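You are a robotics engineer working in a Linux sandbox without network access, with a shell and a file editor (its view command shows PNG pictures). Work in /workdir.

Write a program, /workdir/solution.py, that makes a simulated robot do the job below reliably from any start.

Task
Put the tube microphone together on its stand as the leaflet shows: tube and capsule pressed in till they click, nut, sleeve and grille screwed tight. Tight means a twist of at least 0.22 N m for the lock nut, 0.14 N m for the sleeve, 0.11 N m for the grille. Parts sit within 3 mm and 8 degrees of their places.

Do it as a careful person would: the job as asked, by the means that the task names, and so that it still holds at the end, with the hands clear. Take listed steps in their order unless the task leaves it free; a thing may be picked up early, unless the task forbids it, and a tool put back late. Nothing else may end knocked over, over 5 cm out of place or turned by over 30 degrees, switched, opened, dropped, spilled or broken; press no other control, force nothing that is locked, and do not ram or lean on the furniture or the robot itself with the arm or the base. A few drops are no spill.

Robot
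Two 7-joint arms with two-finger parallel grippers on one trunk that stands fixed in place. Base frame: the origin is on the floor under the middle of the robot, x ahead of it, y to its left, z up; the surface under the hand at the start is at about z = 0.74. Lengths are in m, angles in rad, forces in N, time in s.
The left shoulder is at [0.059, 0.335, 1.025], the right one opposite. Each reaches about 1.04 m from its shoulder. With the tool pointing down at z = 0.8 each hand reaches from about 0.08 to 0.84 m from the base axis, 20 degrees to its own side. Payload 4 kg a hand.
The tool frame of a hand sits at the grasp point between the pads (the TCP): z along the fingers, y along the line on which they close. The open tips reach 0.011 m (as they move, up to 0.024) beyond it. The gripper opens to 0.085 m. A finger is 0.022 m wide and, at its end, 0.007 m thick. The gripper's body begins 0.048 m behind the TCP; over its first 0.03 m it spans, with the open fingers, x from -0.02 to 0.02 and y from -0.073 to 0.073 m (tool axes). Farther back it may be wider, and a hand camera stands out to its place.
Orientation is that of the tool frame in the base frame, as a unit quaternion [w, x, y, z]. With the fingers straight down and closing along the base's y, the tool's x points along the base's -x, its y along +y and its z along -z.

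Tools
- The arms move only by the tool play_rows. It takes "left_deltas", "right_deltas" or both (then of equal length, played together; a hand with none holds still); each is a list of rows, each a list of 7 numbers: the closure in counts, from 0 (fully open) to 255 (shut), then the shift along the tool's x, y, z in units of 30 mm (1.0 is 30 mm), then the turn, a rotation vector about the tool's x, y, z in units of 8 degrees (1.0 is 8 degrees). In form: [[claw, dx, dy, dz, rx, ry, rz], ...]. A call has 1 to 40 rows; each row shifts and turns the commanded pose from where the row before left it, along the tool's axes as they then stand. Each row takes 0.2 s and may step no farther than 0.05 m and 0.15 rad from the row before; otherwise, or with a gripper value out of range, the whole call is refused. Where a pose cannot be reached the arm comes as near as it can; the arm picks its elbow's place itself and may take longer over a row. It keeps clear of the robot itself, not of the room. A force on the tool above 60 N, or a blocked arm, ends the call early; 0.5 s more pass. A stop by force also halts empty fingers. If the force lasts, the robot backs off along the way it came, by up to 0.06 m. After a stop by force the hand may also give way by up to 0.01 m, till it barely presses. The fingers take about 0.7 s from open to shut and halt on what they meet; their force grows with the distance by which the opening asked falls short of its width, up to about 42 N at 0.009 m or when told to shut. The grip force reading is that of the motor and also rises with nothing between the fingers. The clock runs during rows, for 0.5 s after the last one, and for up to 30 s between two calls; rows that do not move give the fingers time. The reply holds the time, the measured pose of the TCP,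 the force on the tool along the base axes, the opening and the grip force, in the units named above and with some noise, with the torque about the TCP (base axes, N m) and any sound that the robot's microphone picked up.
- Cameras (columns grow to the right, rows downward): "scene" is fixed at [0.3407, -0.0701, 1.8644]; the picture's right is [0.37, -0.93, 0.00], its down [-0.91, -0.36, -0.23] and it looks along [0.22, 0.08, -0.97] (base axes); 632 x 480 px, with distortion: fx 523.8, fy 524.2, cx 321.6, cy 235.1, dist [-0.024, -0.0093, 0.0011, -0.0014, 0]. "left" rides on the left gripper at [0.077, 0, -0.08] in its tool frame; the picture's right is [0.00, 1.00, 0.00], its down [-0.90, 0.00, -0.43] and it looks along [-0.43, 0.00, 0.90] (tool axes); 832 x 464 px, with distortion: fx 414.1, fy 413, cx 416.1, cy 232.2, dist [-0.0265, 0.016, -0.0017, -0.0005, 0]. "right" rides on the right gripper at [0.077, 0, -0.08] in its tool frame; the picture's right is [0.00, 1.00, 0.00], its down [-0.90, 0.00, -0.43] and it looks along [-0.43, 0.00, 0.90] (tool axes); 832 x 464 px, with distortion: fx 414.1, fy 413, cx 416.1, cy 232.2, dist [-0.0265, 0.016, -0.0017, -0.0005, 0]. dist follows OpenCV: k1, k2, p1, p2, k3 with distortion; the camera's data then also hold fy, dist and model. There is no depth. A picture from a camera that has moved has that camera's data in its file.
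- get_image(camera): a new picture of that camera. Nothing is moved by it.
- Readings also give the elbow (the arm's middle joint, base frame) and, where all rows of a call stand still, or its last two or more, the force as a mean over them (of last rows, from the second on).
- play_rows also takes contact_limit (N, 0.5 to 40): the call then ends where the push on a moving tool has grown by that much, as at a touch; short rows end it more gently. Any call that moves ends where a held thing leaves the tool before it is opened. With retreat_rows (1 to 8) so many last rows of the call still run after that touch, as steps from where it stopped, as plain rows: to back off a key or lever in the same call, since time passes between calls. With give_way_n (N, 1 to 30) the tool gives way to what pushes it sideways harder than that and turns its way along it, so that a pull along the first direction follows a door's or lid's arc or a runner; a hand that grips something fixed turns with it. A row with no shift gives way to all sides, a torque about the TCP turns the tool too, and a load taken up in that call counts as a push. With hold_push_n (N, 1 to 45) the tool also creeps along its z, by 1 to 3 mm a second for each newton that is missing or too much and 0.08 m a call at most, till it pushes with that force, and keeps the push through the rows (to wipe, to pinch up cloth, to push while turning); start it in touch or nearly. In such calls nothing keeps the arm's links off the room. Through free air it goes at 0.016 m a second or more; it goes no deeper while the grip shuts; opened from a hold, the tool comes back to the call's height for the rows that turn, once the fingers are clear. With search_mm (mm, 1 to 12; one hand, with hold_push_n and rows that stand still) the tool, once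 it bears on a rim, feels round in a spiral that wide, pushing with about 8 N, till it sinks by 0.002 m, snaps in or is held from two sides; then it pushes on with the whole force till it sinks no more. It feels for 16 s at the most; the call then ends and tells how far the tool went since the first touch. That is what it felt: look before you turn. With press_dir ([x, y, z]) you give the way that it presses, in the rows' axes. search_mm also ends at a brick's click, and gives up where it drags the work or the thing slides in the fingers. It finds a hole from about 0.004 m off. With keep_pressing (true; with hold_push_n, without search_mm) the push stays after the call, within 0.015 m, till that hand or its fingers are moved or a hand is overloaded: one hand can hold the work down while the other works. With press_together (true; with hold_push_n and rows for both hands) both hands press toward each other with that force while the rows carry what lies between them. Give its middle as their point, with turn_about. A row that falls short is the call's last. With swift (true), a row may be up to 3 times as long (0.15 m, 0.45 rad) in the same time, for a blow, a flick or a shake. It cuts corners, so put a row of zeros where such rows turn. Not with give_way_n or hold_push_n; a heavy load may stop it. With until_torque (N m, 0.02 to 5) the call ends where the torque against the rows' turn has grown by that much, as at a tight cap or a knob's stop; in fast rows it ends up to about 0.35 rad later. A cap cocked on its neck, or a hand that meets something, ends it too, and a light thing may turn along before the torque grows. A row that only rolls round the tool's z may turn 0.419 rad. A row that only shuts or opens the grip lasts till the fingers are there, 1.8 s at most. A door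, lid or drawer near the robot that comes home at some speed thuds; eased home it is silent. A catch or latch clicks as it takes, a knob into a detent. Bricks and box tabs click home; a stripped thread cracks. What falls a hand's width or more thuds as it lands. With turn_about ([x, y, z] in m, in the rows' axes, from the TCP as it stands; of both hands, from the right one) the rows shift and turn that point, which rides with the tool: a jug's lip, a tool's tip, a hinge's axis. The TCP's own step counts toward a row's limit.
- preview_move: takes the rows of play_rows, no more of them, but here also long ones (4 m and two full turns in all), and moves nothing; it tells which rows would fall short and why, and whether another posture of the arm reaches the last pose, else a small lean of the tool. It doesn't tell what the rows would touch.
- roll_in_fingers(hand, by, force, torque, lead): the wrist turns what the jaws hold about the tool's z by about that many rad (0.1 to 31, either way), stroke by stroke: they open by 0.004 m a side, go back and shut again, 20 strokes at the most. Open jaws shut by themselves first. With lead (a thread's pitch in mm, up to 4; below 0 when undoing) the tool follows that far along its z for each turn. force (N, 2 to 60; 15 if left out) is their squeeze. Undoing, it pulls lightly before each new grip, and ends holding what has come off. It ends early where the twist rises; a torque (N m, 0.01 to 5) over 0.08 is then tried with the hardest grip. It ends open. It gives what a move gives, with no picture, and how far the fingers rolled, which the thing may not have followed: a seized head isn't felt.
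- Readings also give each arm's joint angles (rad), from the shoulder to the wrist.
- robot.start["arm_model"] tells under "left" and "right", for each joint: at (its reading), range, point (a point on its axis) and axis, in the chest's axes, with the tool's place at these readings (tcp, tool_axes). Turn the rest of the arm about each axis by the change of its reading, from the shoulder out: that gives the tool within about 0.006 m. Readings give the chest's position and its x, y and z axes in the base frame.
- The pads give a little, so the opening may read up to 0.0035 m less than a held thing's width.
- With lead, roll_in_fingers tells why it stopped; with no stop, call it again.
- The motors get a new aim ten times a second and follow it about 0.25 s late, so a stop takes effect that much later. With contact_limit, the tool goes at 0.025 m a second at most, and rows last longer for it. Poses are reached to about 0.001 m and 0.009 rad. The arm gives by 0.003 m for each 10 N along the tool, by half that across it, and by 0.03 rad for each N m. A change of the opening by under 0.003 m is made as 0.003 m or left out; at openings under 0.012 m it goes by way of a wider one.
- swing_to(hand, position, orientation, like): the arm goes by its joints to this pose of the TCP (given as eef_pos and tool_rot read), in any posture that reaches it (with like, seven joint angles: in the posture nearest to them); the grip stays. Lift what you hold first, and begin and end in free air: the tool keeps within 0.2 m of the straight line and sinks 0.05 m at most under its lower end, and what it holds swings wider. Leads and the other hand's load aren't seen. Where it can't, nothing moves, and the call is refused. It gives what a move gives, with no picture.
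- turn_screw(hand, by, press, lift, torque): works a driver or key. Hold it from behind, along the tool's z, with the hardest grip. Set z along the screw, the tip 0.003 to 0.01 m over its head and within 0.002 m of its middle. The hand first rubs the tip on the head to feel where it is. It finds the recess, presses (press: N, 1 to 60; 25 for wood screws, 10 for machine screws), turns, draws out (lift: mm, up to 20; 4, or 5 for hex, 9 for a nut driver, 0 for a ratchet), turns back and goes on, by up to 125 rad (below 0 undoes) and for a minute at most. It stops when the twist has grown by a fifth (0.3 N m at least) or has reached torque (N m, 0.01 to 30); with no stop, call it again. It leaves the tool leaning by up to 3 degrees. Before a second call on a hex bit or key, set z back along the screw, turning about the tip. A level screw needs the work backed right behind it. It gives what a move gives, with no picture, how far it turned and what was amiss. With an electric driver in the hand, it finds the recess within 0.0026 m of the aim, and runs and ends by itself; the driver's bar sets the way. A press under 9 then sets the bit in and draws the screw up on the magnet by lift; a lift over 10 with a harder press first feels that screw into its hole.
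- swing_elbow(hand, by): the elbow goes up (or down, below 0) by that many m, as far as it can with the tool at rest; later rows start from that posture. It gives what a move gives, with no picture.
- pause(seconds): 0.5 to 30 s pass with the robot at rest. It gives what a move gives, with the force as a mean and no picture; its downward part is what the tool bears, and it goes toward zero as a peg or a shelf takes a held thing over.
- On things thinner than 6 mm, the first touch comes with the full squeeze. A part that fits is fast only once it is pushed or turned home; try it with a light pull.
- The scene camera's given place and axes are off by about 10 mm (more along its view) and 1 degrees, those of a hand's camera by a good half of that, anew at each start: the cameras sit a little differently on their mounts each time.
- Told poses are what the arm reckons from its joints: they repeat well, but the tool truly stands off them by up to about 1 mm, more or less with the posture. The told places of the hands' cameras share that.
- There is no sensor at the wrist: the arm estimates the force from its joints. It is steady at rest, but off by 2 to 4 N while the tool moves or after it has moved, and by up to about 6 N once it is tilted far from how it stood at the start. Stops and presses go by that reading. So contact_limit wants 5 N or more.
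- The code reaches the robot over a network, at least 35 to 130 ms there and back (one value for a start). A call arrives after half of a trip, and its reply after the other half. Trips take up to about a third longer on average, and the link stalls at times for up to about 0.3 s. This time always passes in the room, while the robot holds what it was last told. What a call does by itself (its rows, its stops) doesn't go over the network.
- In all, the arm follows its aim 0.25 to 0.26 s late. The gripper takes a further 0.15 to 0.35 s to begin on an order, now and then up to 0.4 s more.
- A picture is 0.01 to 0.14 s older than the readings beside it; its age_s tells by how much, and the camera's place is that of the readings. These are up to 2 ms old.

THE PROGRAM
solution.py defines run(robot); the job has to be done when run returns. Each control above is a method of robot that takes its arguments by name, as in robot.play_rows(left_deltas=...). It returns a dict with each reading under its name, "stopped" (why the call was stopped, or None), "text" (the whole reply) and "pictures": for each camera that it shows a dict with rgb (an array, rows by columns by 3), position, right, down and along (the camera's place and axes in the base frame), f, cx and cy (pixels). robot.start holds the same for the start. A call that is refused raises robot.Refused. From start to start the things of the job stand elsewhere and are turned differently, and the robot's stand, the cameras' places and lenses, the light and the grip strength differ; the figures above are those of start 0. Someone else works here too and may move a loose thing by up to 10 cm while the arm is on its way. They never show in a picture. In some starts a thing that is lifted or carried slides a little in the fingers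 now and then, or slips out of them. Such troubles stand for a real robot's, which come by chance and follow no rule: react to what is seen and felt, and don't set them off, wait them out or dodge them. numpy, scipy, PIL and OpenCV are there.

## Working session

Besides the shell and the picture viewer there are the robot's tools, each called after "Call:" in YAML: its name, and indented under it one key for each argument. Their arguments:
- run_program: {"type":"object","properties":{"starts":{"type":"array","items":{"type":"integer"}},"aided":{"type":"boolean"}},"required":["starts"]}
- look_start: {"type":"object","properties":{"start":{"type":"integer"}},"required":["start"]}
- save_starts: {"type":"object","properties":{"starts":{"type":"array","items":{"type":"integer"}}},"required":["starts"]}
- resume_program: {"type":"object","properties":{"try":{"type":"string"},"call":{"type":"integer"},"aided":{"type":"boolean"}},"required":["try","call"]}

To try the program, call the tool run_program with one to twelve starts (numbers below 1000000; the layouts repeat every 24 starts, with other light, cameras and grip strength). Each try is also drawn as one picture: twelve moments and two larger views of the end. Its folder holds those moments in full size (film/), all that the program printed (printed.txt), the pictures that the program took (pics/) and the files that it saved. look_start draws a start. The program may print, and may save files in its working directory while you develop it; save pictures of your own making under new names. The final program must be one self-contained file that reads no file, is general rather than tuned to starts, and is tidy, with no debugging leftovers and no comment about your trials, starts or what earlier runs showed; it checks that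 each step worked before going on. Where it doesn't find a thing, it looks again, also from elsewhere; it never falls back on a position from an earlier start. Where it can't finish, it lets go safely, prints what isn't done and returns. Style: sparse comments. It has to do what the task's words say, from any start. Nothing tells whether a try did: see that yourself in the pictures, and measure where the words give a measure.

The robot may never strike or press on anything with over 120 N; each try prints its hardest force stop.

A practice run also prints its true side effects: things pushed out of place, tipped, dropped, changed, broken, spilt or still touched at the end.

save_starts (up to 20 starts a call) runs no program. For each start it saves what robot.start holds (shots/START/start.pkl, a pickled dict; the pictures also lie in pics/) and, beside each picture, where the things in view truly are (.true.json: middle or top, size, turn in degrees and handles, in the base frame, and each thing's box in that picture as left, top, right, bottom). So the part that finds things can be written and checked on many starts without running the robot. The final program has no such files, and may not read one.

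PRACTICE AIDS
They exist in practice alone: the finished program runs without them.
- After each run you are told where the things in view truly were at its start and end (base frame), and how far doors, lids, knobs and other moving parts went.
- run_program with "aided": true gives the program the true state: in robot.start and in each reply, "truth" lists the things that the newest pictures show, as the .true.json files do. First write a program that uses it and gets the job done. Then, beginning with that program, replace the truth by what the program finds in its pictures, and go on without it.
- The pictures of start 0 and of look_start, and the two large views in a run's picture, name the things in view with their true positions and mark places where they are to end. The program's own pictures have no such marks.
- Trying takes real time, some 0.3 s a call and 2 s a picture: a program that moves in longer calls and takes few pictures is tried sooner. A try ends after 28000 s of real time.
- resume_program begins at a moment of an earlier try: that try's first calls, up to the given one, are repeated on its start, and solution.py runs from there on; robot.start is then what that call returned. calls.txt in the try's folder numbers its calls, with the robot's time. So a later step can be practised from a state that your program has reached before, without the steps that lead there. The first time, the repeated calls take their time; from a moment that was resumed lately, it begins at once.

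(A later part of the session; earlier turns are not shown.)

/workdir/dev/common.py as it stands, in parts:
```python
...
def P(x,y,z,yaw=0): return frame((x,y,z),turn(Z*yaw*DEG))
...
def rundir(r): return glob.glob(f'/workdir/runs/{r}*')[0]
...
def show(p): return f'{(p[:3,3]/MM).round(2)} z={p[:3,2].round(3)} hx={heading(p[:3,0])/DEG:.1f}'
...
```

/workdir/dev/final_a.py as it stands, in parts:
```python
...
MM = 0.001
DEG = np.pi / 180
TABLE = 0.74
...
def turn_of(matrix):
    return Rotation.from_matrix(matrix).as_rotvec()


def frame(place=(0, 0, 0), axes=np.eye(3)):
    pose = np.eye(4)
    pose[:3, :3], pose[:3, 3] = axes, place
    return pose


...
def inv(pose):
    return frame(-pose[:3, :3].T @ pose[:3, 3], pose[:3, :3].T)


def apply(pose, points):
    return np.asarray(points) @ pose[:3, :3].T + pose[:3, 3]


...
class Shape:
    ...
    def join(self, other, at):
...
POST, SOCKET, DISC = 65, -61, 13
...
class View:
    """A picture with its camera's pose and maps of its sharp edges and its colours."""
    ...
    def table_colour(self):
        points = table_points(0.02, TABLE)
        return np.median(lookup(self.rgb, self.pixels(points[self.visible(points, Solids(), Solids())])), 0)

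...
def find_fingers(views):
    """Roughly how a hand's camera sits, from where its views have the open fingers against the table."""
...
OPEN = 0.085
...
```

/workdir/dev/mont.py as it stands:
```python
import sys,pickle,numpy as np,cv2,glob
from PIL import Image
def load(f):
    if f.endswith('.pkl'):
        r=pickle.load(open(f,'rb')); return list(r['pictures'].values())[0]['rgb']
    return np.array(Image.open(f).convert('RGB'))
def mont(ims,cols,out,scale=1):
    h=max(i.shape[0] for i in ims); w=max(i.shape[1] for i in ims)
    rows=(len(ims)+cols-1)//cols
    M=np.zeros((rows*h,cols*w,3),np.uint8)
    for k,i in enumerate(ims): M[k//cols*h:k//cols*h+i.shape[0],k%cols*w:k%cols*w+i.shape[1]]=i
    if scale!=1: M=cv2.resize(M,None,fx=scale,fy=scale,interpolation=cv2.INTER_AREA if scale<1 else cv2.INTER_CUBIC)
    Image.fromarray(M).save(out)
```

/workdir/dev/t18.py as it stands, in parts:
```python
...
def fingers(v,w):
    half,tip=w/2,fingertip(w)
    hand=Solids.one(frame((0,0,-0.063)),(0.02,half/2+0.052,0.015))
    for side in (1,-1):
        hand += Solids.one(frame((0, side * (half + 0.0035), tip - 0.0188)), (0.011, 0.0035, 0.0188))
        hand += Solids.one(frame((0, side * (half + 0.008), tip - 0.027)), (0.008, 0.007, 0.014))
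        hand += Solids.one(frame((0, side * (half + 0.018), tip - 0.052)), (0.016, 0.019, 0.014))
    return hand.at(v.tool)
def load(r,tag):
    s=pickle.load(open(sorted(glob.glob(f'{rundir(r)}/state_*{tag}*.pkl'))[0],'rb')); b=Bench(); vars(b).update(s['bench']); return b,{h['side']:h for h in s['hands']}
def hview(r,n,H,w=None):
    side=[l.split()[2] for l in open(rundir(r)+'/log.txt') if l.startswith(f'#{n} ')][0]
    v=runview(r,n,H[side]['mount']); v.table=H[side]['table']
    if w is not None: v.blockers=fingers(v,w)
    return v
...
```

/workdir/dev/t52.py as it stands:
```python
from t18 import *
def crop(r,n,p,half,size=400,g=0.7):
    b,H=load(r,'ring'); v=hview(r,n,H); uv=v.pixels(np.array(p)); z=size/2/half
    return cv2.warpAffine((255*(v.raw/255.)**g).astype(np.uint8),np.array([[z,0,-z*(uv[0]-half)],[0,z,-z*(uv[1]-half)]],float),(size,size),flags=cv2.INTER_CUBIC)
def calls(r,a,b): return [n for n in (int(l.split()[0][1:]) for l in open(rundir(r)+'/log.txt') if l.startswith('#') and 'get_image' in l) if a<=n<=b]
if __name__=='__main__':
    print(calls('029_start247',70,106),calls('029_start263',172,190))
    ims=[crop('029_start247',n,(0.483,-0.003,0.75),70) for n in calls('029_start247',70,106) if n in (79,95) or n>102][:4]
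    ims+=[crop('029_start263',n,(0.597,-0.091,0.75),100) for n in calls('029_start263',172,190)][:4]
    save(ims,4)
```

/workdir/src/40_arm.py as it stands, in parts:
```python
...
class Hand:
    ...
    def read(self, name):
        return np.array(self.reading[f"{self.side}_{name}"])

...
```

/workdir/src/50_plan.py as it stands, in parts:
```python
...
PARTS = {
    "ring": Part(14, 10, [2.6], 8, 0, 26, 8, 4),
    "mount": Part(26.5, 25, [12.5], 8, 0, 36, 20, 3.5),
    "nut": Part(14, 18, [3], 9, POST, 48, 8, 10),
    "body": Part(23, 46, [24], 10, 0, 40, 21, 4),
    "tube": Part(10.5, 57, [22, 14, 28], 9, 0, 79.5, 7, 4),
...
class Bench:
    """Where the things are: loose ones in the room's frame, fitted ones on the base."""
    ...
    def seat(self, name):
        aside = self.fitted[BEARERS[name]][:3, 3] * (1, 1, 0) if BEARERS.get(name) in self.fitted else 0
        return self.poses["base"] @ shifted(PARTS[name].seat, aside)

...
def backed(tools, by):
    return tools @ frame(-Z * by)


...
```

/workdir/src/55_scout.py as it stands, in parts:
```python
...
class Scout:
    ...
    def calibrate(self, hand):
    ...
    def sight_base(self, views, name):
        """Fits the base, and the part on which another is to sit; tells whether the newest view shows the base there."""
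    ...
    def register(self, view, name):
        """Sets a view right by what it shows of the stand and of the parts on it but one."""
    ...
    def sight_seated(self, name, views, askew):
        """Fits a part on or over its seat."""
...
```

```bash
cd /workdir/dev; cat > t105.py <<'E'
from common import *
def V(f,mount=np.eye(4)):
    d=json.load(open(f[:-3]+'json')); d['rgb']=np.array(Image.open(f).convert('RGB')); v=View(d,mount); v.raw=d['rgb']; return v
def pics(r): return sorted((f for f in glob.glob(rundir(r)+'/pics/*.png') if '/000_' not in f),key=lambda f:int(os.path.basename(f).split('_')[0]))
if __name__=='__main__':
  for r in sys.argv[1:]:
    F=pics(r)[-6:]; T=[V(f).tool for f in F]; print(r,[os.path.basename(f)[:-4] for f in F])
    for t in T[:3]: print('    ',show(t))
    print('   release',show(backed(T[3],-0.05)), ' rel to hover', ((backed(T[3],-0.05)[:3,3]-T[2][:3,3])/MM).round(1), 'rot',(turn_of(T[2][:3,:3].T@T[3][:3,:3])/DEG).round(1))
    print('   ',' '.join(l.split()[-1][:4]+':'+l.split()[1] for l in open(rundir(r)+'/calls.txt').readlines()[-28:]))
E
python3 t105.py 042_start504 042_start509 042_start514 042_start519 042_start523 042_start512 041_start423
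```

```text
042_start504 ['440_left', '442_left', '445_left', '454_left', '456_left', '462_left']
     [695.64 107.98 916.71] z=[ 0.005 -0.966 -0.259] hx=-91.0
     [696.48 108.27 888.91] z=[-0.003 -0.966 -0.259] hx=-91.6
     [697.47 108.9  876.69] z=[-0.018 -0.964 -0.264] hx=-92.2
   release [695.68 110.05 856.39] z=[-0.017 -0.963 -0.268] hx=-85.4  rel to hover [ -1.8   1.1 -20.3] rot [ 0.1 -0.2 -1.8]
    swin:1171.0 get_:1171.0 swin:1174.6 get_:1174.7 play:1178.0 get_:1178.0 play:1180.8 play:1182.7 get_:1182.7 play:1185.8 play:1193.3 play:1194.7 play:1200.0 play:1201.2 play:1202.5 play:1205.1 get_:1205.2 swin:1206.4 get_:1206.4 swin:1209.0 swin:1211.6 swin:1216.3 swin:1217.5 swin:1218.5 get_:1218.6 play:1225.6 swin:1229.8 swin:1231.9
042_start509 ['400_right', '402_right', '405_right', '413_right', '416_right', '419_right']
     [782.21 136.94 914.99] z=[ 0.177  0.949 -0.259] hx=79.2
     [781.69 137.02 886.63] z=[ 0.177  0.95  -0.259] hx=79.1
     [782.18 137.53 877.41] z=[ 0.177  0.95  -0.257] hx=79.3
   release [782.17 138.08 855.3 ] z=[ 0.157  0.957 -0.242] hx=82.2  rel to hover [ -0.    0.5 -22.1] rot [ 1.2  0.9 -0.7]
    play:1027.0 swin:1030.2 get_:1030.2 swin:1033.4 swin:1035.7 swin:1036.9 get_:1037.0 play:1040.4 get_:1040.4 play:1043.1 play:1044.9 get_:1045.0 play:1048.5 play:1054.7 play:1055.4 play:1061.2 play:1062.3 play:1063.5 play:1066.0 get_:1066.0 swin:1068.9 swin:1071.8 get_:1071.9 swin:1074.0 swin:1076.0 get_:1076.0 play:1083.8 swin:1089.4
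042_start514 ['348_left', '353_left', '355_left', '363_left', '366_left', '371_left']
     [513.87  -1.97 961.03] z=[ 0.843  0.2   -0.5  ] hx=13.2
     [560.84 101.74 921.7 ] z=[ 0.841  0.199 -0.503] hx=13.8
     [560.91 101.8  893.72] z=[ 0.841  0.198 -0.503] hx=13.9
   release [561.13 100.57 860.6 ] z=[ 0.846  0.204 -0.492] hx=13.1  rel to hover [  0.2  -1.2 -33.1] rot [0.2 0.7 0.4]
    get_:939.7 swin:948.1 swin:949.9 swin:957.7 swin:959.0 get_:959.1 play:962.6 get_:962.7 play:965.6 play:968.5 play:974.9 play:976.9 play:978.8 play:981.4 get_:981.5 swin:983.2 swin:984.6 get_:984.7 swin:986.3 swin:994.4 swin:998.8 swin:1000.3 get_:1000.4 play:1006.2 play:1008.8 swin:1013.8 swin:1018.7 swin:1020.1
042_start519 ['362_right', '365_right', '368_right', '376_right', '379_right', '384_right']
     [640.13 149.09 936.54] z=[ 0.156  0.954 -0.257] hx=80.5
     [563.65 242.5  914.18] z=[ 0.155  0.952 -0.265] hx=79.6
     [564.54 243.1  886.46] z=[ 0.163  0.95  -0.265] hx=79.2
   release [565.52 243.94 855.28] z=[ 0.158  0.956 -0.249] hx=80.2  rel to hover [  1.    0.8 -31.2] rot [ 0.3  1.  -0.3]
    play:953.1 play:955.7 swin:957.9 get_:957.9 swin:961.2 swin:962.9 get_:963.0 play:966.5 play:967.3 get_:967.3 play:970.2 play:972.5 play:979.5 play:980.7 play:982.0 play:984.5 get_:984.6 swin:987.6 swin:991.2 get_:991.2 swin:995.0 swin:1000.2 swin:1005.4 swin:1008.7 get_:1008.8 play:1016.7 swin:1021.4 swin:1025.8
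042_start523 ['501_left', '503_left', '507_left', '515_left', '517_left', '525_left']
     [637.39 209.37 920.21] z=[ 0.271 -0.945 -0.181] hx=-75.9
     [637.84 209.39 891.89] z=[ 0.271 -0.945 -0.181] hx=-75.8
     [638.18 209.62 879.44] z=[ 0.262 -0.949 -0.174] hx=-74.9
   release [637.87 210.93 856.69] z=[ 0.257 -0.95  -0.175] hx=-72.1  rel to hover [ -0.3   1.3 -22.8] rot [-0.3 -0.1 -0.5]
    get_:1347.0 play:1350.2 get_:1350.3 play:1352.9 play:1353.6 play:1355.5 get_:1355.6 play:1358.4 play:1364.0 play:1365.3 play:1371.3 play:1372.5 play:1373.7 play:1376.2 get_:1376.3 swin:1378.0 get_:1378.0 swin:1380.3 swin:1382.0 swin:1390.6 swin:1391.5 swin:1392.7 get_:1392.8 play:1398.0 play:1400.6 swin:1403.7 swin:1409.4 swin:1411.4
042_start512 ['419_right', '421_right', '424_right', '430_right', '433_right', '438_right']
     [603.14 214.9  914.88] z=[-0.204  0.946 -0.253] hx=102.9
     [603.19 214.93 886.6 ] z=[-0.204  0.947 -0.249] hx=102.6
     [604.04 214.61 881.17] z=[-0.203  0.947 -0.248] hx=103.5
   release [605.11 215.42 855.87] z=[-0.217  0.947 -0.236] hx=105.9  rel to hover [  1.1   0.8 -25.3] rot [ 0.8  0.7 -0.6]
    get_:1070.6 swin:1074.5 swin:1075.6 get_:1075.6 play:1079.1 get_:1079.2 play:1082.1 play:1083.8 get_:1083.8 play:1087.7 play:1094.6 play:1096.0 play:1097.1 play:1099.6 get_:1099.7 swin:1101.4 swin:1103.0 get_:1103.0 swin:1104.4 swin:1110.4 swin:1112.9 swin:1114.1 get_:1114.1 play:1120.2 play:1122.8 swin:1126.9 swin:1130.8 swin:1133.2
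041_start423 ['364_right', '368_right', '370_right', '377_right', '380_right', '385_right']
     [638.66 148.58 936.84] z=[ 0.162  0.952 -0.258] hx=80.1
     [562.63 242.31 917.83] z=[ 0.151  0.954 -0.26 ] hx=80.6
     [562.9  241.86 889.27] z=[ 0.143  0.955 -0.26 ] hx=81.0
   release [563.5  242.05 858.3 ] z=[ 0.139  0.958 -0.252] hx=82.1  rel to hover [  0.6   0.2 -31. ] rot [ 0.3  0.4 -0.3]
    play:948.6 play:950.0 play:952.6 swin:954.8 get_:954.9 swin:958.3 swin:959.9 get_:960.0 play:963.6 get_:963.7 play:966.7 play:970.2 play:975.8 play:977.8 play:979.1 play:982.4 get_:982.5 swin:985.4 swin:988.9 get_:989.0 swin:992.8 swin:997.9 swin:1003.2 swin:1006.5 get_:1006.6 play:1014.9 swin:1019.6 swin:1024.1
```

```bash
cd /workdir/dev; cat > t106.py <<'E'
from t105 import *
from t18 import fingers, save
class J(Scout):
    def __init__(s): s.bench=Bench()
BASE={'042_start504':(0.680,0.024,169),'042_start509':(0.711,0.147,95),'042_start514':(0.647,0.102,-92),'042_start519':(0.639,0.243,-97),'042_start523':(0.647,0.126,-174),'042_start512':(0.526,0.227,90)}
TRUE={'042_start504':(0.697,0.097),'042_start509':(0.785,0.156),'042_start514':(0.574,0.103),'042_start519':(0.567,0.255),'042_start523':(0.641,0.199),'042_start512':(0.600,0.229)}
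def setup(r):
    x,y,t=BASE[r]; base=P(x,y,TABLE,t+90)@frame((-DISC*MM,0,0)); F=pics(r); cf=f'/tmp/cal_{r}.pkl'
    if not os.path.exists(cf):
        M={}
        for side,(a,b) in (('left',(0,9)),('right',(3,6))):
            own=[V(f) for f in F[a:a+3]]; table=np.median([v.table_colour() for v in own],0); near=[V(f) for f in F[b:b+3]]
            for v in own+near: v.table=table; v.blockers=fingers(v,OPEN)
            m=calibrate(own,base,find_fingers(own))[0]; m,bb,s,_=calibrate(near,base,m); M[side]=(m,table,bb)
        pickle.dump(M,open(cf,'wb'))
    M=pickle.load(open(cf,'rb')); j=J(); j.bench.missing=set(); j.bench.poses['base']=base
    for n in PARTS: j.bench.fitted[n]=PARTS[n].seat
    return j,M,F
def views(F,M,w=0.026):
    out=[]
    for f in F:
        side=f.split('_')[-1][:-4]; v=V(f,M[side][0]); v.table=M[side][1]; v.blockers=fingers(v,w); out.append(v)
    return out
def judge(j,vs):
    j.sight_base(vs[:1],'filter')
    for v in vs: j.register(v,'filter')
    for askew in (False,True):
        s=j.sight_seated('filter',vs,askew); off=inv(j.bench.seat('filter'))@s.pose
        print('    ',askew,show(off),'mid',(apply(off,PARTS['filter'].middle)[:2]/MM).round(1),f'{s.support:.2f}')
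if __name__=='__main__':
  for r in BASE:
    j,M,F=setup(r); print(r,'true',(apply(inv(j.bench.seat('filter')),np.r_[TRUE[r],0.86])[:2]/MM).round(1))
    judge(j,views(F[-2:],M))
    if '512' in r:
        j,M,F=setup(r); judge(j,views([f for f in F if '/392_' in f or '/398_' in f],M,0.021))
E
python3 t106.py
```

```text
042_start504 true [-0.9  2.8]
     False [-0.45 -0.53  0.08] z=[-0.018  0.006  1.   ] hx=-0.5 mid [-2.4  0.1] 0.35
     True [-1.98 -0.92 -0.14] z=[-0.007  0.009  1.   ] hx=0.2 mid [-2.7  0.1] 0.35
042_start509 true [-0.5 -2.5]
     False [-0.14 -0.01  0.75] z=[ 0.002 -0.019  1.   ] hx=0.4 mid [ 0.1 -2. ] 0.43
     True [-0.1  -0.63  0.37] z=[ 0.001 -0.016  1.   ] hx=0.6 mid [-0.  -2.3] 0.43
042_start514 true [ 1.  -1.5]
     False [ 0.1 -0.1  0.7] z=[-0.005 -0.013  1.   ] hx=-0.4 mid [-0.5 -1.5] 0.39
     True [ 0.2  -1.1   0.76] z=[-0.006 -0.007  1.   ] hx=-0.4 mid [-0.5 -1.8] 0.38
042_start519 true [1.1 3.1]
     False [-0.06 -0.25  0.63] z=[0.005 0.016 1.   ] hx=0.2 mid [0.4 1.5] 0.29
     True [-0.14 -0.09  1.16] z=[0.005 0.014 1.   ] hx=0.2 mid [0.4 1.4] 0.28
042_start523 true [0.8 1.7]
     False [-0.36 -0.54 -0.71] z=[-0.     0.002  1.   ] hx=0.7 mid [-0.4 -0.3] 0.42
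     True [-0.25 -1.01 -0.62] z=[-0.001  0.005  1.   ] hx=0.6 mid [-0.4 -0.5] 0.43
042_start512 true [ 0. -2.]
     False [-0.22  0.22 -0.14] z=[ 0.006 -0.028  1.   ] hx=-0.9 mid [ 0.5 -2.8] 0.43
     True [ 0.33 -1.55 -0.12] z=[ 0.003 -0.016  1.   ] hx=-0.8 mid [ 0.6 -3.2] 0.40
     False [ 0.67 -0.01  0.84] z=[-0.017 -0.     1.   ] hx=3.6 mid [-1.1 -0.1] 0.19
     True [-0.52 -3.49 -2.68] z=[0.005 0.136 0.991] hx=-0.2 mid [-0. 11.] 0.14
```

```bash
cd /workdir/dev; cat t81.py; cat > t107.py <<'E'
from t18 import *
import t106
from t106 import J
cases=[]
for r in sorted(glob.glob('/workdir/runs/03[5-9]*')+glob.glob('/workdir/runs/04[01]*')):
    r=os.path.basename(r)
    if not os.path.exists(rundir(r)+'/log.txt'): continue
    L=open(rundir(r)+'/log.txt').read().split('\n')
    idx=[k for k,l in enumerate(L) if 'seated filter' in l and l.endswith('2 False')]
    if not idx: continue
    calls=[int(l.split()[0][1:]) for l in L[:idx[-1]] if l.startswith('#') and 'get_image' in l][-2:]
    s=pickle.load(open(sorted(glob.glob(rundir(r)+'/state_*filter*'))[-1],'rb')); b=Bench(); vars(b).update(s['bench']); H={h['side']:h for h in s['hands']}
    b.poses.pop('filter',None); b.fitted['filter']=PARTS['filter'].seat; j=J(); j.bench=b
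    w=float([l for l in L[:idx[-1]] if ' w=' in l][-1].split(' w=')[1].split()[0])
    vs=[hview(r,n,H,w) for n in calls]
    j.sight_base(vs[:1],'filter')
    for v in vs: j.register(v,'filter')
    cases.append((r,b,vs))
for r in t106.BASE:
    for pick in ([None,('/392_','/398_')] if '512' in r else [None]):
        j,M,F=t106.setup(r); vs=t106.views(F[-2:] if not pick else [f for f in F if any(p in f for p in pick)],M,0.021 if pick else 0.026)
        j.sight_base(vs[:1],'filter')
        for v in vs: j.register(v,'filter')
        cases.append((r,j.bench,vs))
out=[]
for r,b,vs in cases:
    out.append((r,vars(b),[dict(rgb=v.raw,told=v.told,mount=v.mount,table=v.table,blockers=vars(v.blockers),focal=v.focal,centre=v.centre,lens=v.lens) for v in vs]))
pickle.dump(out,open('/tmp/fcases.pkl','wb')); print(len(out))
E
python3 t107.py
```

```text
from t52 import *
import re
def register(b,view,name):
    known=b.poses['base']; rig=Shape().join(SHAPES['base'],np.eye(4))
    for part,seat in b.fitted.items():
        if part!=name: rig.join(SHAPES[part],seat)
    screens=b.screens('base')+SHAPES[name].solids.at(b.seat(name))
    pose=seek(rig,[known],[view],grid(4*MM,MM,view.pose[:3,:2].T),screens,2,400)[0]
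    pose,sup=refine(rig,pose,[view],np.repeat([1.5e-3,0.004],3),frame(apply(pose,Z*0.05)),screens,(4,3,2,2,1.5,1.5))
    print('     reg',((pose[:3,3]-known[:3,3])/MM).round(1),(turn_of(pose[:3,:3]@known[:3,:3].T)/DEG).round(2),round(sup,2))
    view.mount=inv(view.told)@known@inv(pose)@view.pose
class J(Scout):
    def __init__(s,b): s.bench=b
for d in sorted(glob.glob('/workdir/runs/03[3-8]*')):
    r=d.split('/')[-1]; L=open(d+'/log.txt').read().split('\n'); imgs=[]; st=None; w=0.085
    for i,l in enumerate(L):
        if l.startswith('#'):
            n=int(l.split()[0][1:])
            m=re.search(r' w=(\S+)',l)
            if m: w=float(m[1])
            if 'get_image' in l: imgs.append((n,w))
        if l.startswith('  seated') and l.endswith('2 False'):
            name=l.split()[1]
            F=[f for f in sorted(glob.glob(d+'/state_*.pkl')) if int(f.split('_')[-2])<=n][-1]
            s=pickle.load(open(F,'rb')); b=Bench(); vars(b).update(s['bench']); H={h['side']:h for h in s['hands']}
            b.poses.pop(name,None); b.fitted[name]=inv(b.poses['base'])@b.seat(name)
            print(r,n); t0=time.time()
            V=[hview(r,k,H,w) for k,w in imgs[-2:]]
            j=J(b); j.sight_base(V[:1],name)
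            for v in V: j.register(v,name)
            for a in (False,True):
                s=j.sight_seated(name,V,a); off=inv(b.seat(name))@s.pose; print('  new',name,show(off),round(s.support,2),round(s.colour,2),round(time.time()-t0,1),'mid',(apply(off,PARTS[name].middle)[:2]/MM).round(1))
33
```

```bash
cd /workdir; ls; ls src; wc -l src/*; ls /tmp/*.pkl /tmp/a.txt /tmp/b.txt 2>/dev/null
```

```text
dev
pics
runs
shots
solution.py
src
start0
tab.py
10_geom.py
20_shapes.py
30_vision.py
35_find.py
40_arm.py
50_plan.py
55_scout.py
60_job.py
   134 src/10_geom.py
   196 src/20_shapes.py
   263 src/30_vision.py
   214 src/35_find.py
   387 src/40_arm.py
   373 src/50_plan.py
   323 src/55_scout.py
   495 src/60_job.py
  2385 total
/tmp/a.txt
/tmp/b.txt
/tmp/cal_042_start504.pkl
/tmp/cal_042_start509.pkl
/tmp/cal_042_start512.pkl
/tmp/cal_042_start514.pkl
/tmp/cal_042_start519.pkl
/tmp/cal_042_start523.pkl
/tmp/fcases.pkl
/tmp/held.pkl
/tmp/nut.pkl
/tmp/strips.pkl
```

```bash
cd /workdir; cat src/55_scout.py
```

```text
# ---------------------------------------------------------------- getting about and keeping track of things

# In the order in which the things are looked for: the radius of the patch of colour that each shows from above.
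PATCHES = {"base": 0.06, "holder": 0.035, "filter": 0.035, "leaflet": 0.06, "sleeve": 0.023, "ring": 0.012,
           "mount": 0.03, "body": 0.018, "grille": 0.022, "capsule": 0.012, "tube": 0.012, "nut": 0.012}
STATIONS = {"left": [(0.42, 0.42), (0.64, 0.42), (0.62, 0.14)], "right": [(0.40, 0.08), (0.42, -0.22), (0.64, -0.2)]}
SURVEY_TURNS = (0, 80 * DEG, -80 * DEG)
FAR_EDGE = Solids.one(frame((1.2, 0, TABLE)), (0.255, 1, 0.2))
LEAFLET_FOOT = Solids.one(frame((-0.007, 0, 0.01)), (0.011, 0.21, 0.01))
UNEXPLORED = Solids.one(frame((0.7, 0.1, 0.85)), (0.4, 0.7, 0.11))


def rests(name, upset):
    """Poses in which a thing may rest on the table, each with whether its turn counts."""
    if name not in PARTS:
        return [(np.eye(4), True)]
    part = PARTS[name]
    upright, flipped, lying = (np.eye(4), name in KEYED), (part.flipped, name in KEYED), (part.lying, True)
    usual = [upright if part.squat else lying]
    unusual = {"ring": [lying], "filter": [], "tube": [], "mount": [flipped], "capsule": [flipped]}
    return usual + unusual.get(name, [flipped, lying if part.squat else upright]) if upset else usual


class Scout:
    """Moves the arms about the bench and finds out where the things are."""

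    def __init__(self, robot):
        self.bench, self.parked, self.unexplored = Bench(), set(), UNEXPLORED
        self.hands = [Hand(robot, side) for side in HANDS]
        self.hands[0].other, self.hands[1].other = self.hands[::-1]

    def obstacles(self, hand):
        return self.bench.hulls() + self.unexplored + ROOM + hand.other.solids() + hand.other.camera_solid()

    def park(self, hand):
        if hand.side not in self.parked:
            place = (0.27, 0.52 if hand.side == "left" else -0.52, 1.1)
            tools = np.array([frame(place, turn(Z * angle) @ DOWN) for angle in ROUND[::3]])
            cost, postures = hand.rate(tools[:, None], ROOM)
            hand.travel(tools[cost.argmin()], postures[cost.argmin()], self.obstacles(hand))
            self.parked.add(hand.side)

    def go(self, hand, tool, posture):
        self.park(hand.other)
        self.parked.discard(hand.side)
        hand.travel(tool, posture, self.obstacles(hand))

    def nearest_hand(self, point):
        """The handiest one to look at a point with; the filter would cover half of a picture."""
        return min(self.hands, key=lambda hand: norm(hand.chain.shoulder - point)
                   + 0.25 * (hand.side in self.parked) + (hand.cargo == "filter"))

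    # ------------------------------------------------------------ taking pictures

    def glance(self, hand, doubt=False):
        """A picture; it also tells how the part in the fingers sits now."""
        view = hand.picture()
        if hand.cargo:
            hand.held, shape = self.fit_held(hand, view, doubt), SHAPES[hand.cargo]
            view.blockers += (shape.hull if hand.cargo == "filter" else shape.solids).at(view.tool @ hand.held)
        return view

    def fit_held(self, hand, view, doubt):
        """The held part's pose in the tool frame. It may have slid and turned between the pads, far if it was pushed."""
        name, screens, tool = hand.cargo, self.bench.screens(), view.tool
        shape = SHAPES[name].squeezed(hand.gripped[1, :3], hand.width / hand.grasp.width if name == "ring" else 1)
        spread = np.array([6e-4, 3e-4, 6e-4, 0.002, 0.002, 0.002]) * shape.contrast
        unmoved, support = refine(shape, tool @ hand.gripped, [view], spread, tool, screens)
        pitches = grid(21 if doubt else 6, 1.5 if name == "filter" else 3, [[DEG]])
        rolls = grid(5 * (name in KEYED), 2.5, [[DEG]])
        poses = [tool @ spin(Y, pitch) @ hand.gripped @ spin(Z, roll) for pitch in pitches for roll in rolls]
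        spread[3:] += 0.02 * (Y + abs(hand.gripped[:3, 2]) * (name in KEYED))

        def likely(pose):
            off, askew = apart(inv(tool) @ pose @ inv(hand.gripped), np.eye(4))
            return 1 / (1 + (off / 0.03 + askew) / (1 + 2 * doubt))

        def worth(pose, edges):
            return edges + (0.3 * refine(SHOULDER, pose, [view], np.zeros(6), None, screens, (2,))[1] if name == "filter" else 0)

        shifts = grid(6 * MM, 0.6 * MM, tool[:3, [0, 2]].T)
        fits = [refine(shape, pose, [view], spread, tool, screens)
                for pose, _ in peaks(shape, poses, [view], shifts, screens, most=300, count=5)]
        if name == "filter":
            fits += [refine(shape, pose, [view], spread, tool, screens, (5, 4, 3, 2, 1.5, 1.5))
                     for pose in filter_guesses(tool @ hand.gripped, view, screens, likely)]
        better, slid = max(((worth(*fit) * likely(fit[0]), inv(tool) @ fit[0]) for fit in fits), key=lambda fit: fit[0])
        if better < 1.1 * worth(unmoved, support) + 0.015:
            return inv(tool) @ unmoved
        hand.gripped = slid
        return slid

    def views_of(self, hand, point, distance, tilts, without=(), along=0, across=0):
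        """A view of a point for each of the tilts, from as different sides as may be, and best along or across a line."""
        moves, views = rate_looks(hand, self.bench, point, distance, (0, 15, 30, 45), without), []
        for tilt in tilts if moves else ():
            def cost(move):
                sight = (move.tool @ CAMERA)[:3, 2]
                alike = [2 * dot(sight, view.pose[:3, 2]) - 1.5 * apart(move.tool, view.tool)[1] for view in views]
                awry = abs(np.arccos(-sight[2] * 0.9999) - tilt * DEG) - abs(dot(sight, along)) + 1.5 * abs(dot(sight, across))
                return move.cost + 4 * awry + max(alike, default=0)
            for move in sorted(moves, key=cost)[:15:5]:
                with contextlib.suppress(Unreachable):
                    self.go(hand, move.tool, move.posture)
                    views.append(self.glance(hand))
                    break
        return views

    def survey(self, hand, yaw):
        views = []
        for x, y in STATIONS[hand.side]:
            tool = frame((x, y, TABLE + 0.3), turn(Z * yaw) @ DOWN)
            cost, postures = hand.rate(tool[None, None], self.bench.hulls() + ROOM)
            if np.isfinite(cost[0]):
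                with contextlib.suppress(Unreachable):
                    self.go(hand, tool, postures[0])
                    views.append(self.glance(hand))
        return views

    # ------------------------------------------------------------ finding things

    def explore(self):
        """Finds the base, learns from it how the cameras sit, and finds everything else."""
        views = {hand: [] for hand in self.hands}
        for yaw in SURVEY_TURNS:
            for hand in self.hands:
                views[hand] += self.survey(hand, yaw)
            if "base" in self.bench.missing:
                self.first_sight(views)
            if "base" not in self.bench.missing:
                self.review(sum(views.values(), []), yaw != 0)
            if not self.bench.missing:
                break
        if "base" in self.bench.missing:
            raise LookupError("the stand base was not found")
        self.unexplored = Solids()
        for hand in self.hands[::-1]:
            self.calibrate(hand)
        return True

    def first_sight(self, views):
        for hand, own in views.items():
            hand.table = np.median([view.table_colour() for view in own], 0)
            for view in own:
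                view.table = hand.table
        mounts = {hand: find_fingers(own) for hand, own in views.items()}
        for place in blobs(BLACK, PATCHES["base"], 0.012, sum(views.values(), []), Solids(), count=3):
            fits = {hand: calibrate(own, frame((*place[:2], TABLE)), mounts[hand]) for hand, own in views.items()}
            _, base, support, _ = max(fits.values(), key=lambda fit: fit[2])
            if support > 0.2:
                self.bench.note("base", base)
                for hand, own in views.items():
                    hand.mount = fits[hand][0]
                    for view in own:
                        view.mount = hand.mount
                return

    def calibrate(self, hand):
        for _ in range(3):
            middle = apply(self.bench.poses["base"], (DISC * MM, 0, 0.02))
            views = self.views_of(hand, middle, 0.23, (15, 15, 40), ("base",))
            if not views:
                return
            mount, base, support, latest = calibrate(views, self.bench.poses["base"], hand.mount)
            if support > 0.2 and latest > 0.4 * support:
                hand.mount, self.bench.poses["base"] = mount, base
                return
            self.find("base", middle)

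    def review(self, views, upset=True):
        """Notes which things the views show to be gone, and looks in them for all that are missing."""
        bench, sightings = self.bench, {}
        bench.missing |= {name for name, pose in bench.poses.items()
                          if name != "base" and absent(SHAPES[name], pose, views, bench.screens(name))}
        for name in PATCHES:
            if name in bench.missing:
                sighting = sightings[name] = self.hunt(name, views, upset)
                if sighting.sure if name in PARTS else sighting.credible:
                    bench.note(name, sighting.pose)
        return sightings

    def hunt(self, name, views, upset):
        shape, screens = self.bench.shape(name), self.bench.screens(name)
        if name == "filter" and "holder" in self.bench.poses:
            sighting = settle(shape, raised(self.bench.poses["holder"], FILTER_FOOT), views, screens, 0, 2 * MM, 0.01)
            if sighting.credible:
                return sighting
        hulls = self.bench.hulls(name, *self.bench.missing, *self.bench.fitted) + FAR_EDGE if name in PARTS else Solids()
        if name == "tube" and "leaflet" in self.bench.poses:  # the dark gap under it looks like the tube
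            hulls += LEAFLET_FOOT.at(self.bench.poses["leaflet"])
        tops = [TABLE_TOP] + [self.bench.disc()] * (upset and name in PARTS and "base" not in self.bench.missing)
        best = best_of([hunt(shape, *rest, views, screens, hulls, PATCHES[name], top)
                        for rest in rests(name, upset) for top in tops[:1 if name == "filter" else 2]])
        if upset and name == "filter" and best.support < 0.3:  # it is so long that it seldom comes to lie flat
            places = blobs(BLACK, PATCHES[name], 0.025, views, screens, hulls, count=2)
            return best_of([best] + [slanted(name, place, views, screens, True) for place in places])
        return best

    def find(self, name, near):
        """Looks for a thing that is not where it was: first about there, then everywhere."""
        bench, near, best = self.bench, np.r_[near[:2], TABLE], UNSEEN
        for k, yaw in enumerate((0, *SURVEY_TURNS)):
            bench.missing.add(name)
            views = [] if k else self.views_of(self.nearest_hand(near), near, 0.36, (15, 15))
            sighting = self.review(views or sum((self.survey(hand, yaw) for hand in self.hands), []))[name]
            if sighting.pose is not None and name in PARTS:
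                sighting = self.study(name, sighting)
            best = best_of([best, sighting])
            if best.sure if name in PARTS else best.credible:
                break
        if not best.credible:
            raise LookupError(f"the {name} was not found")
        bench.note(name, best.pose)
        if name == "base":
            self.orient_base()

    def study(self, name, sighting, again=True):
        """Finds from close by how a part has come to rest."""
        bench, part = self.bench, PARTS[name]
        bench.note(name, sighting.pose)
        if name == "filter" and self.in_holder():
            return sighting
        middle, along = apply(sighting.pose, part.middle), sighting.pose[:3, 2] * (1, 1, 0)
        views = self.views_of(self.nearest_hand(middle), middle, max(0.225, 1.3 * part.length), (30, 45), (name,), along)
        if not views:
            return sighting
        place = apply(sighting.pose, SCREEN[:3, 3] if name == "filter" else part.middle)
        propped = bench.hulls(name, *bench.missing).distance(place) < part.length + 0.03
        sighting = best_of([self.hunt(name, views, True), slanted(name, place, views, bench.screens(name), propped)])
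        if again and sighting.credible and norm(apply(sighting.pose, part.middle) - middle) > 0.03:
            return self.study(name, sighting, False)
        if name == "nut" and sighting.credible:
            sighting.pose = nut_way_round(sighting.pose, views)
        return sighting

    def orient_base(self):
        """Finds from close by how the base is turned, which hardly shows from afar."""
        bench = self.bench
        shape, screens, pose = bench.shape("base"), bench.screens("base"), bench.poses["base"]
        middle = apply(pose, X * DISC * MM)
        views = self.views_of(self.nearest_hand(middle), raised(pose, 0.04)[:3, 3], 0.26, (30, 30), ("base", *bench.fitted))
        if views:
            pose = seek(SHAPES["base"], [pose], views, grid(0.02, 0.002), screens, 3)[0]
            turns = turned_about(pose, apply(pose, X * DISC * MM), np.arange(120) * 3 * DEG)
            pose = seek(shape, turns, views, grid(0.004, 0.002), screens, 2, 600)[0]
            spread = (3e-3, 3e-3, 3e-4, 1e-4, 1e-4, 0.05)
            bench.poses["base"] = refine(shape, pose, views, spread, None, screens, (5, 4, 3, 2, 2, 1.5))[0]

    def spot(self, name, view, reach, anywhere=False):
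        """Fits a loose thing about where it is thought to be; tells whether it is there."""
        shape, pose, screens = self.bench.shape(name), self.bench.poses[name], self.bench.screens(name)
        if name == "filter" and self.in_holder():
            self.spot("holder", view, reach)
            self.bench.poses[name] = pose = raised(self.bench.poses["holder"], FILTER_FOOT)
            return settle(shape, pose, [view], screens, 0, 2 * MM, 0.01).credible
        perched = name in PARTS and self.bench.on_base(name)
        swing = 7 * DEG if name not in PARTS or name in KEYED or not stands(pose) else 0
        sightings = [settle(shape, pose, [view], screens, swing, reach, *PERCHED * int(perched))]
        if anywhere:
            middle = apply(sightings[0].pose, PARTS[name].middle)
            if not stands(pose) and name not in ("tube", "nut"):
                end_for_end = turned_about(sightings[0].pose, middle, [np.pi])[0]
                sightings.append(settle(shape, end_for_end, [view], screens, swing, reach))
            other = self.hunt(name, [view], False)
            if other.credible and not perched and norm(apply(other.pose, PARTS[name].middle) - middle) > reach + 5 * MM:
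                sightings.append(other.doubted(0.85))
        sighting = best_of(sightings)
        if sighting.credible:
            self.bench.poses[name] = nut_way_round(sighting.pose, [view]) if anywhere and name == "nut" else sighting.pose
        return sighting.credible

    def in_holder(self):
        poses = self.bench.poses
        return "holder" in poses and stands(poses["filter"]) and apart(poses["holder"], poses["filter"])[0] < 0.012

    def sight_base(self, views, name):
        """Fits the base, and the part on which another is to sit; tells whether the newest view shows the base there."""
        bench = self.bench
        shape, screens, known = bench.shape("base"), bench.screens("base"), bench.poses["base"]
        spread = (1e-3, 1e-3, 3e-4, 1e-4, 1e-4, 0.006 if name in ("mount", "nut", "filter") else 1e-4)
        pose, support = refine(shape, known, views, spread, None, screens, (4, 3, 2, 2, 1.5, 1.5))
        if len(views) == 1:
            nudged = seek(shape, [known], views, grid(6 * MM, MM), screens, 2)[0]
            nudged, better = refine(shape, nudged, views, spread, None, screens, (3, 2, 2, 1.5, 1.5))
            pose = nudged if better > 1.2 * support + 0.02 else pose
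        if refine(shape, pose, views[-1:], np.zeros(6), None, screens, (2,))[1] < (0.11 if len(views) == 1 else 0.07):
            return len(views[-1].outline(shape, known, screens)[0]) < 40
        bench.poses["base"], below = pose, BEARERS.get(name)
        if below:
            spread = (3e-4, 3e-4, 1e-5, 1e-5, 1e-5, 0.005)
            bearer = refine(SHAPES[below], bench.pose(below), views, spread, None, bench.screens(below))[0]
            bench.fitted[below] = inv(pose) @ bearer
        return True

    def register(self, view, name):
        """Sets a view right by what it shows of the stand and of the parts on it but one."""
        bench = self.bench
        shape, known = bench.shape("base", name), bench.poses["base"]
        screens = bench.screens("base") + SHAPES[name].solids.at(bench.seat(name))
        pose = seek(shape, [known], [view], grid(4 * MM, MM, view.pose[:3, :2].T), screens, 2, 400)[0]
        spread = np.repeat([1.5 * MM, 0.004], 3)
        pose, support = refine(shape, pose, [view], spread, raised(pose, 0.05), screens, (4, 3, 2, 2, 1.5, 1.5))
        if support > 0.15:
            view.mount = inv(view.told) @ known @ inv(pose) @ view.pose

    def sight_seated(self, name, views, askew):
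        """Fits a part on or over its seat."""
        part, shape, screens = PARTS[name], SHAPES[name], self.bench.screens(name)
        seat = self.bench.seat(name)
        poses = yaws(seat, seat[:3, 3], 42 * DEG * (name == "mount"), 3 * DEG)
        shifts = np.arange(-3 * MM, min(part.sinks, 0.03) + 6 * MM, 0.7 * MM)[:, None] * Z
        spread = (1e-3, 1e-3, 3e-3, 0.03, 0.03, 0.03) if askew else (4e-4, 4e-4, 3e-3, 0.005, 0.005, 0.02)
        if askew:
            poses += [seat @ spin(np.array([np.cos(way), np.sin(way), 0]), tip * DEG) for way in ROUND[::3] for tip in (8, 16)]
            shifts = (shifts[::2, None] + grid(6 * MM, 1.5 * MM)).reshape(-1, 3)
        elif name == "filter":  # its foot has some play in the socket
            poses = [seat @ frame(axes=turn(lean + Z * roll * DEG)) for lean in grid(2.8 * DEG, 0.7 * DEG) for roll in (-3, 0, 3)]
        fits = [refine(shape, pose, views, spread, None, screens)
                for pose, _ in peaks(shape, poses, views, shifts, screens, most=300)]
        pose, support = max(fits, key=lambda fit: fit[1])
        return Sighting(pose, support, colour_match(shape, pose, views, screens)[0])
```

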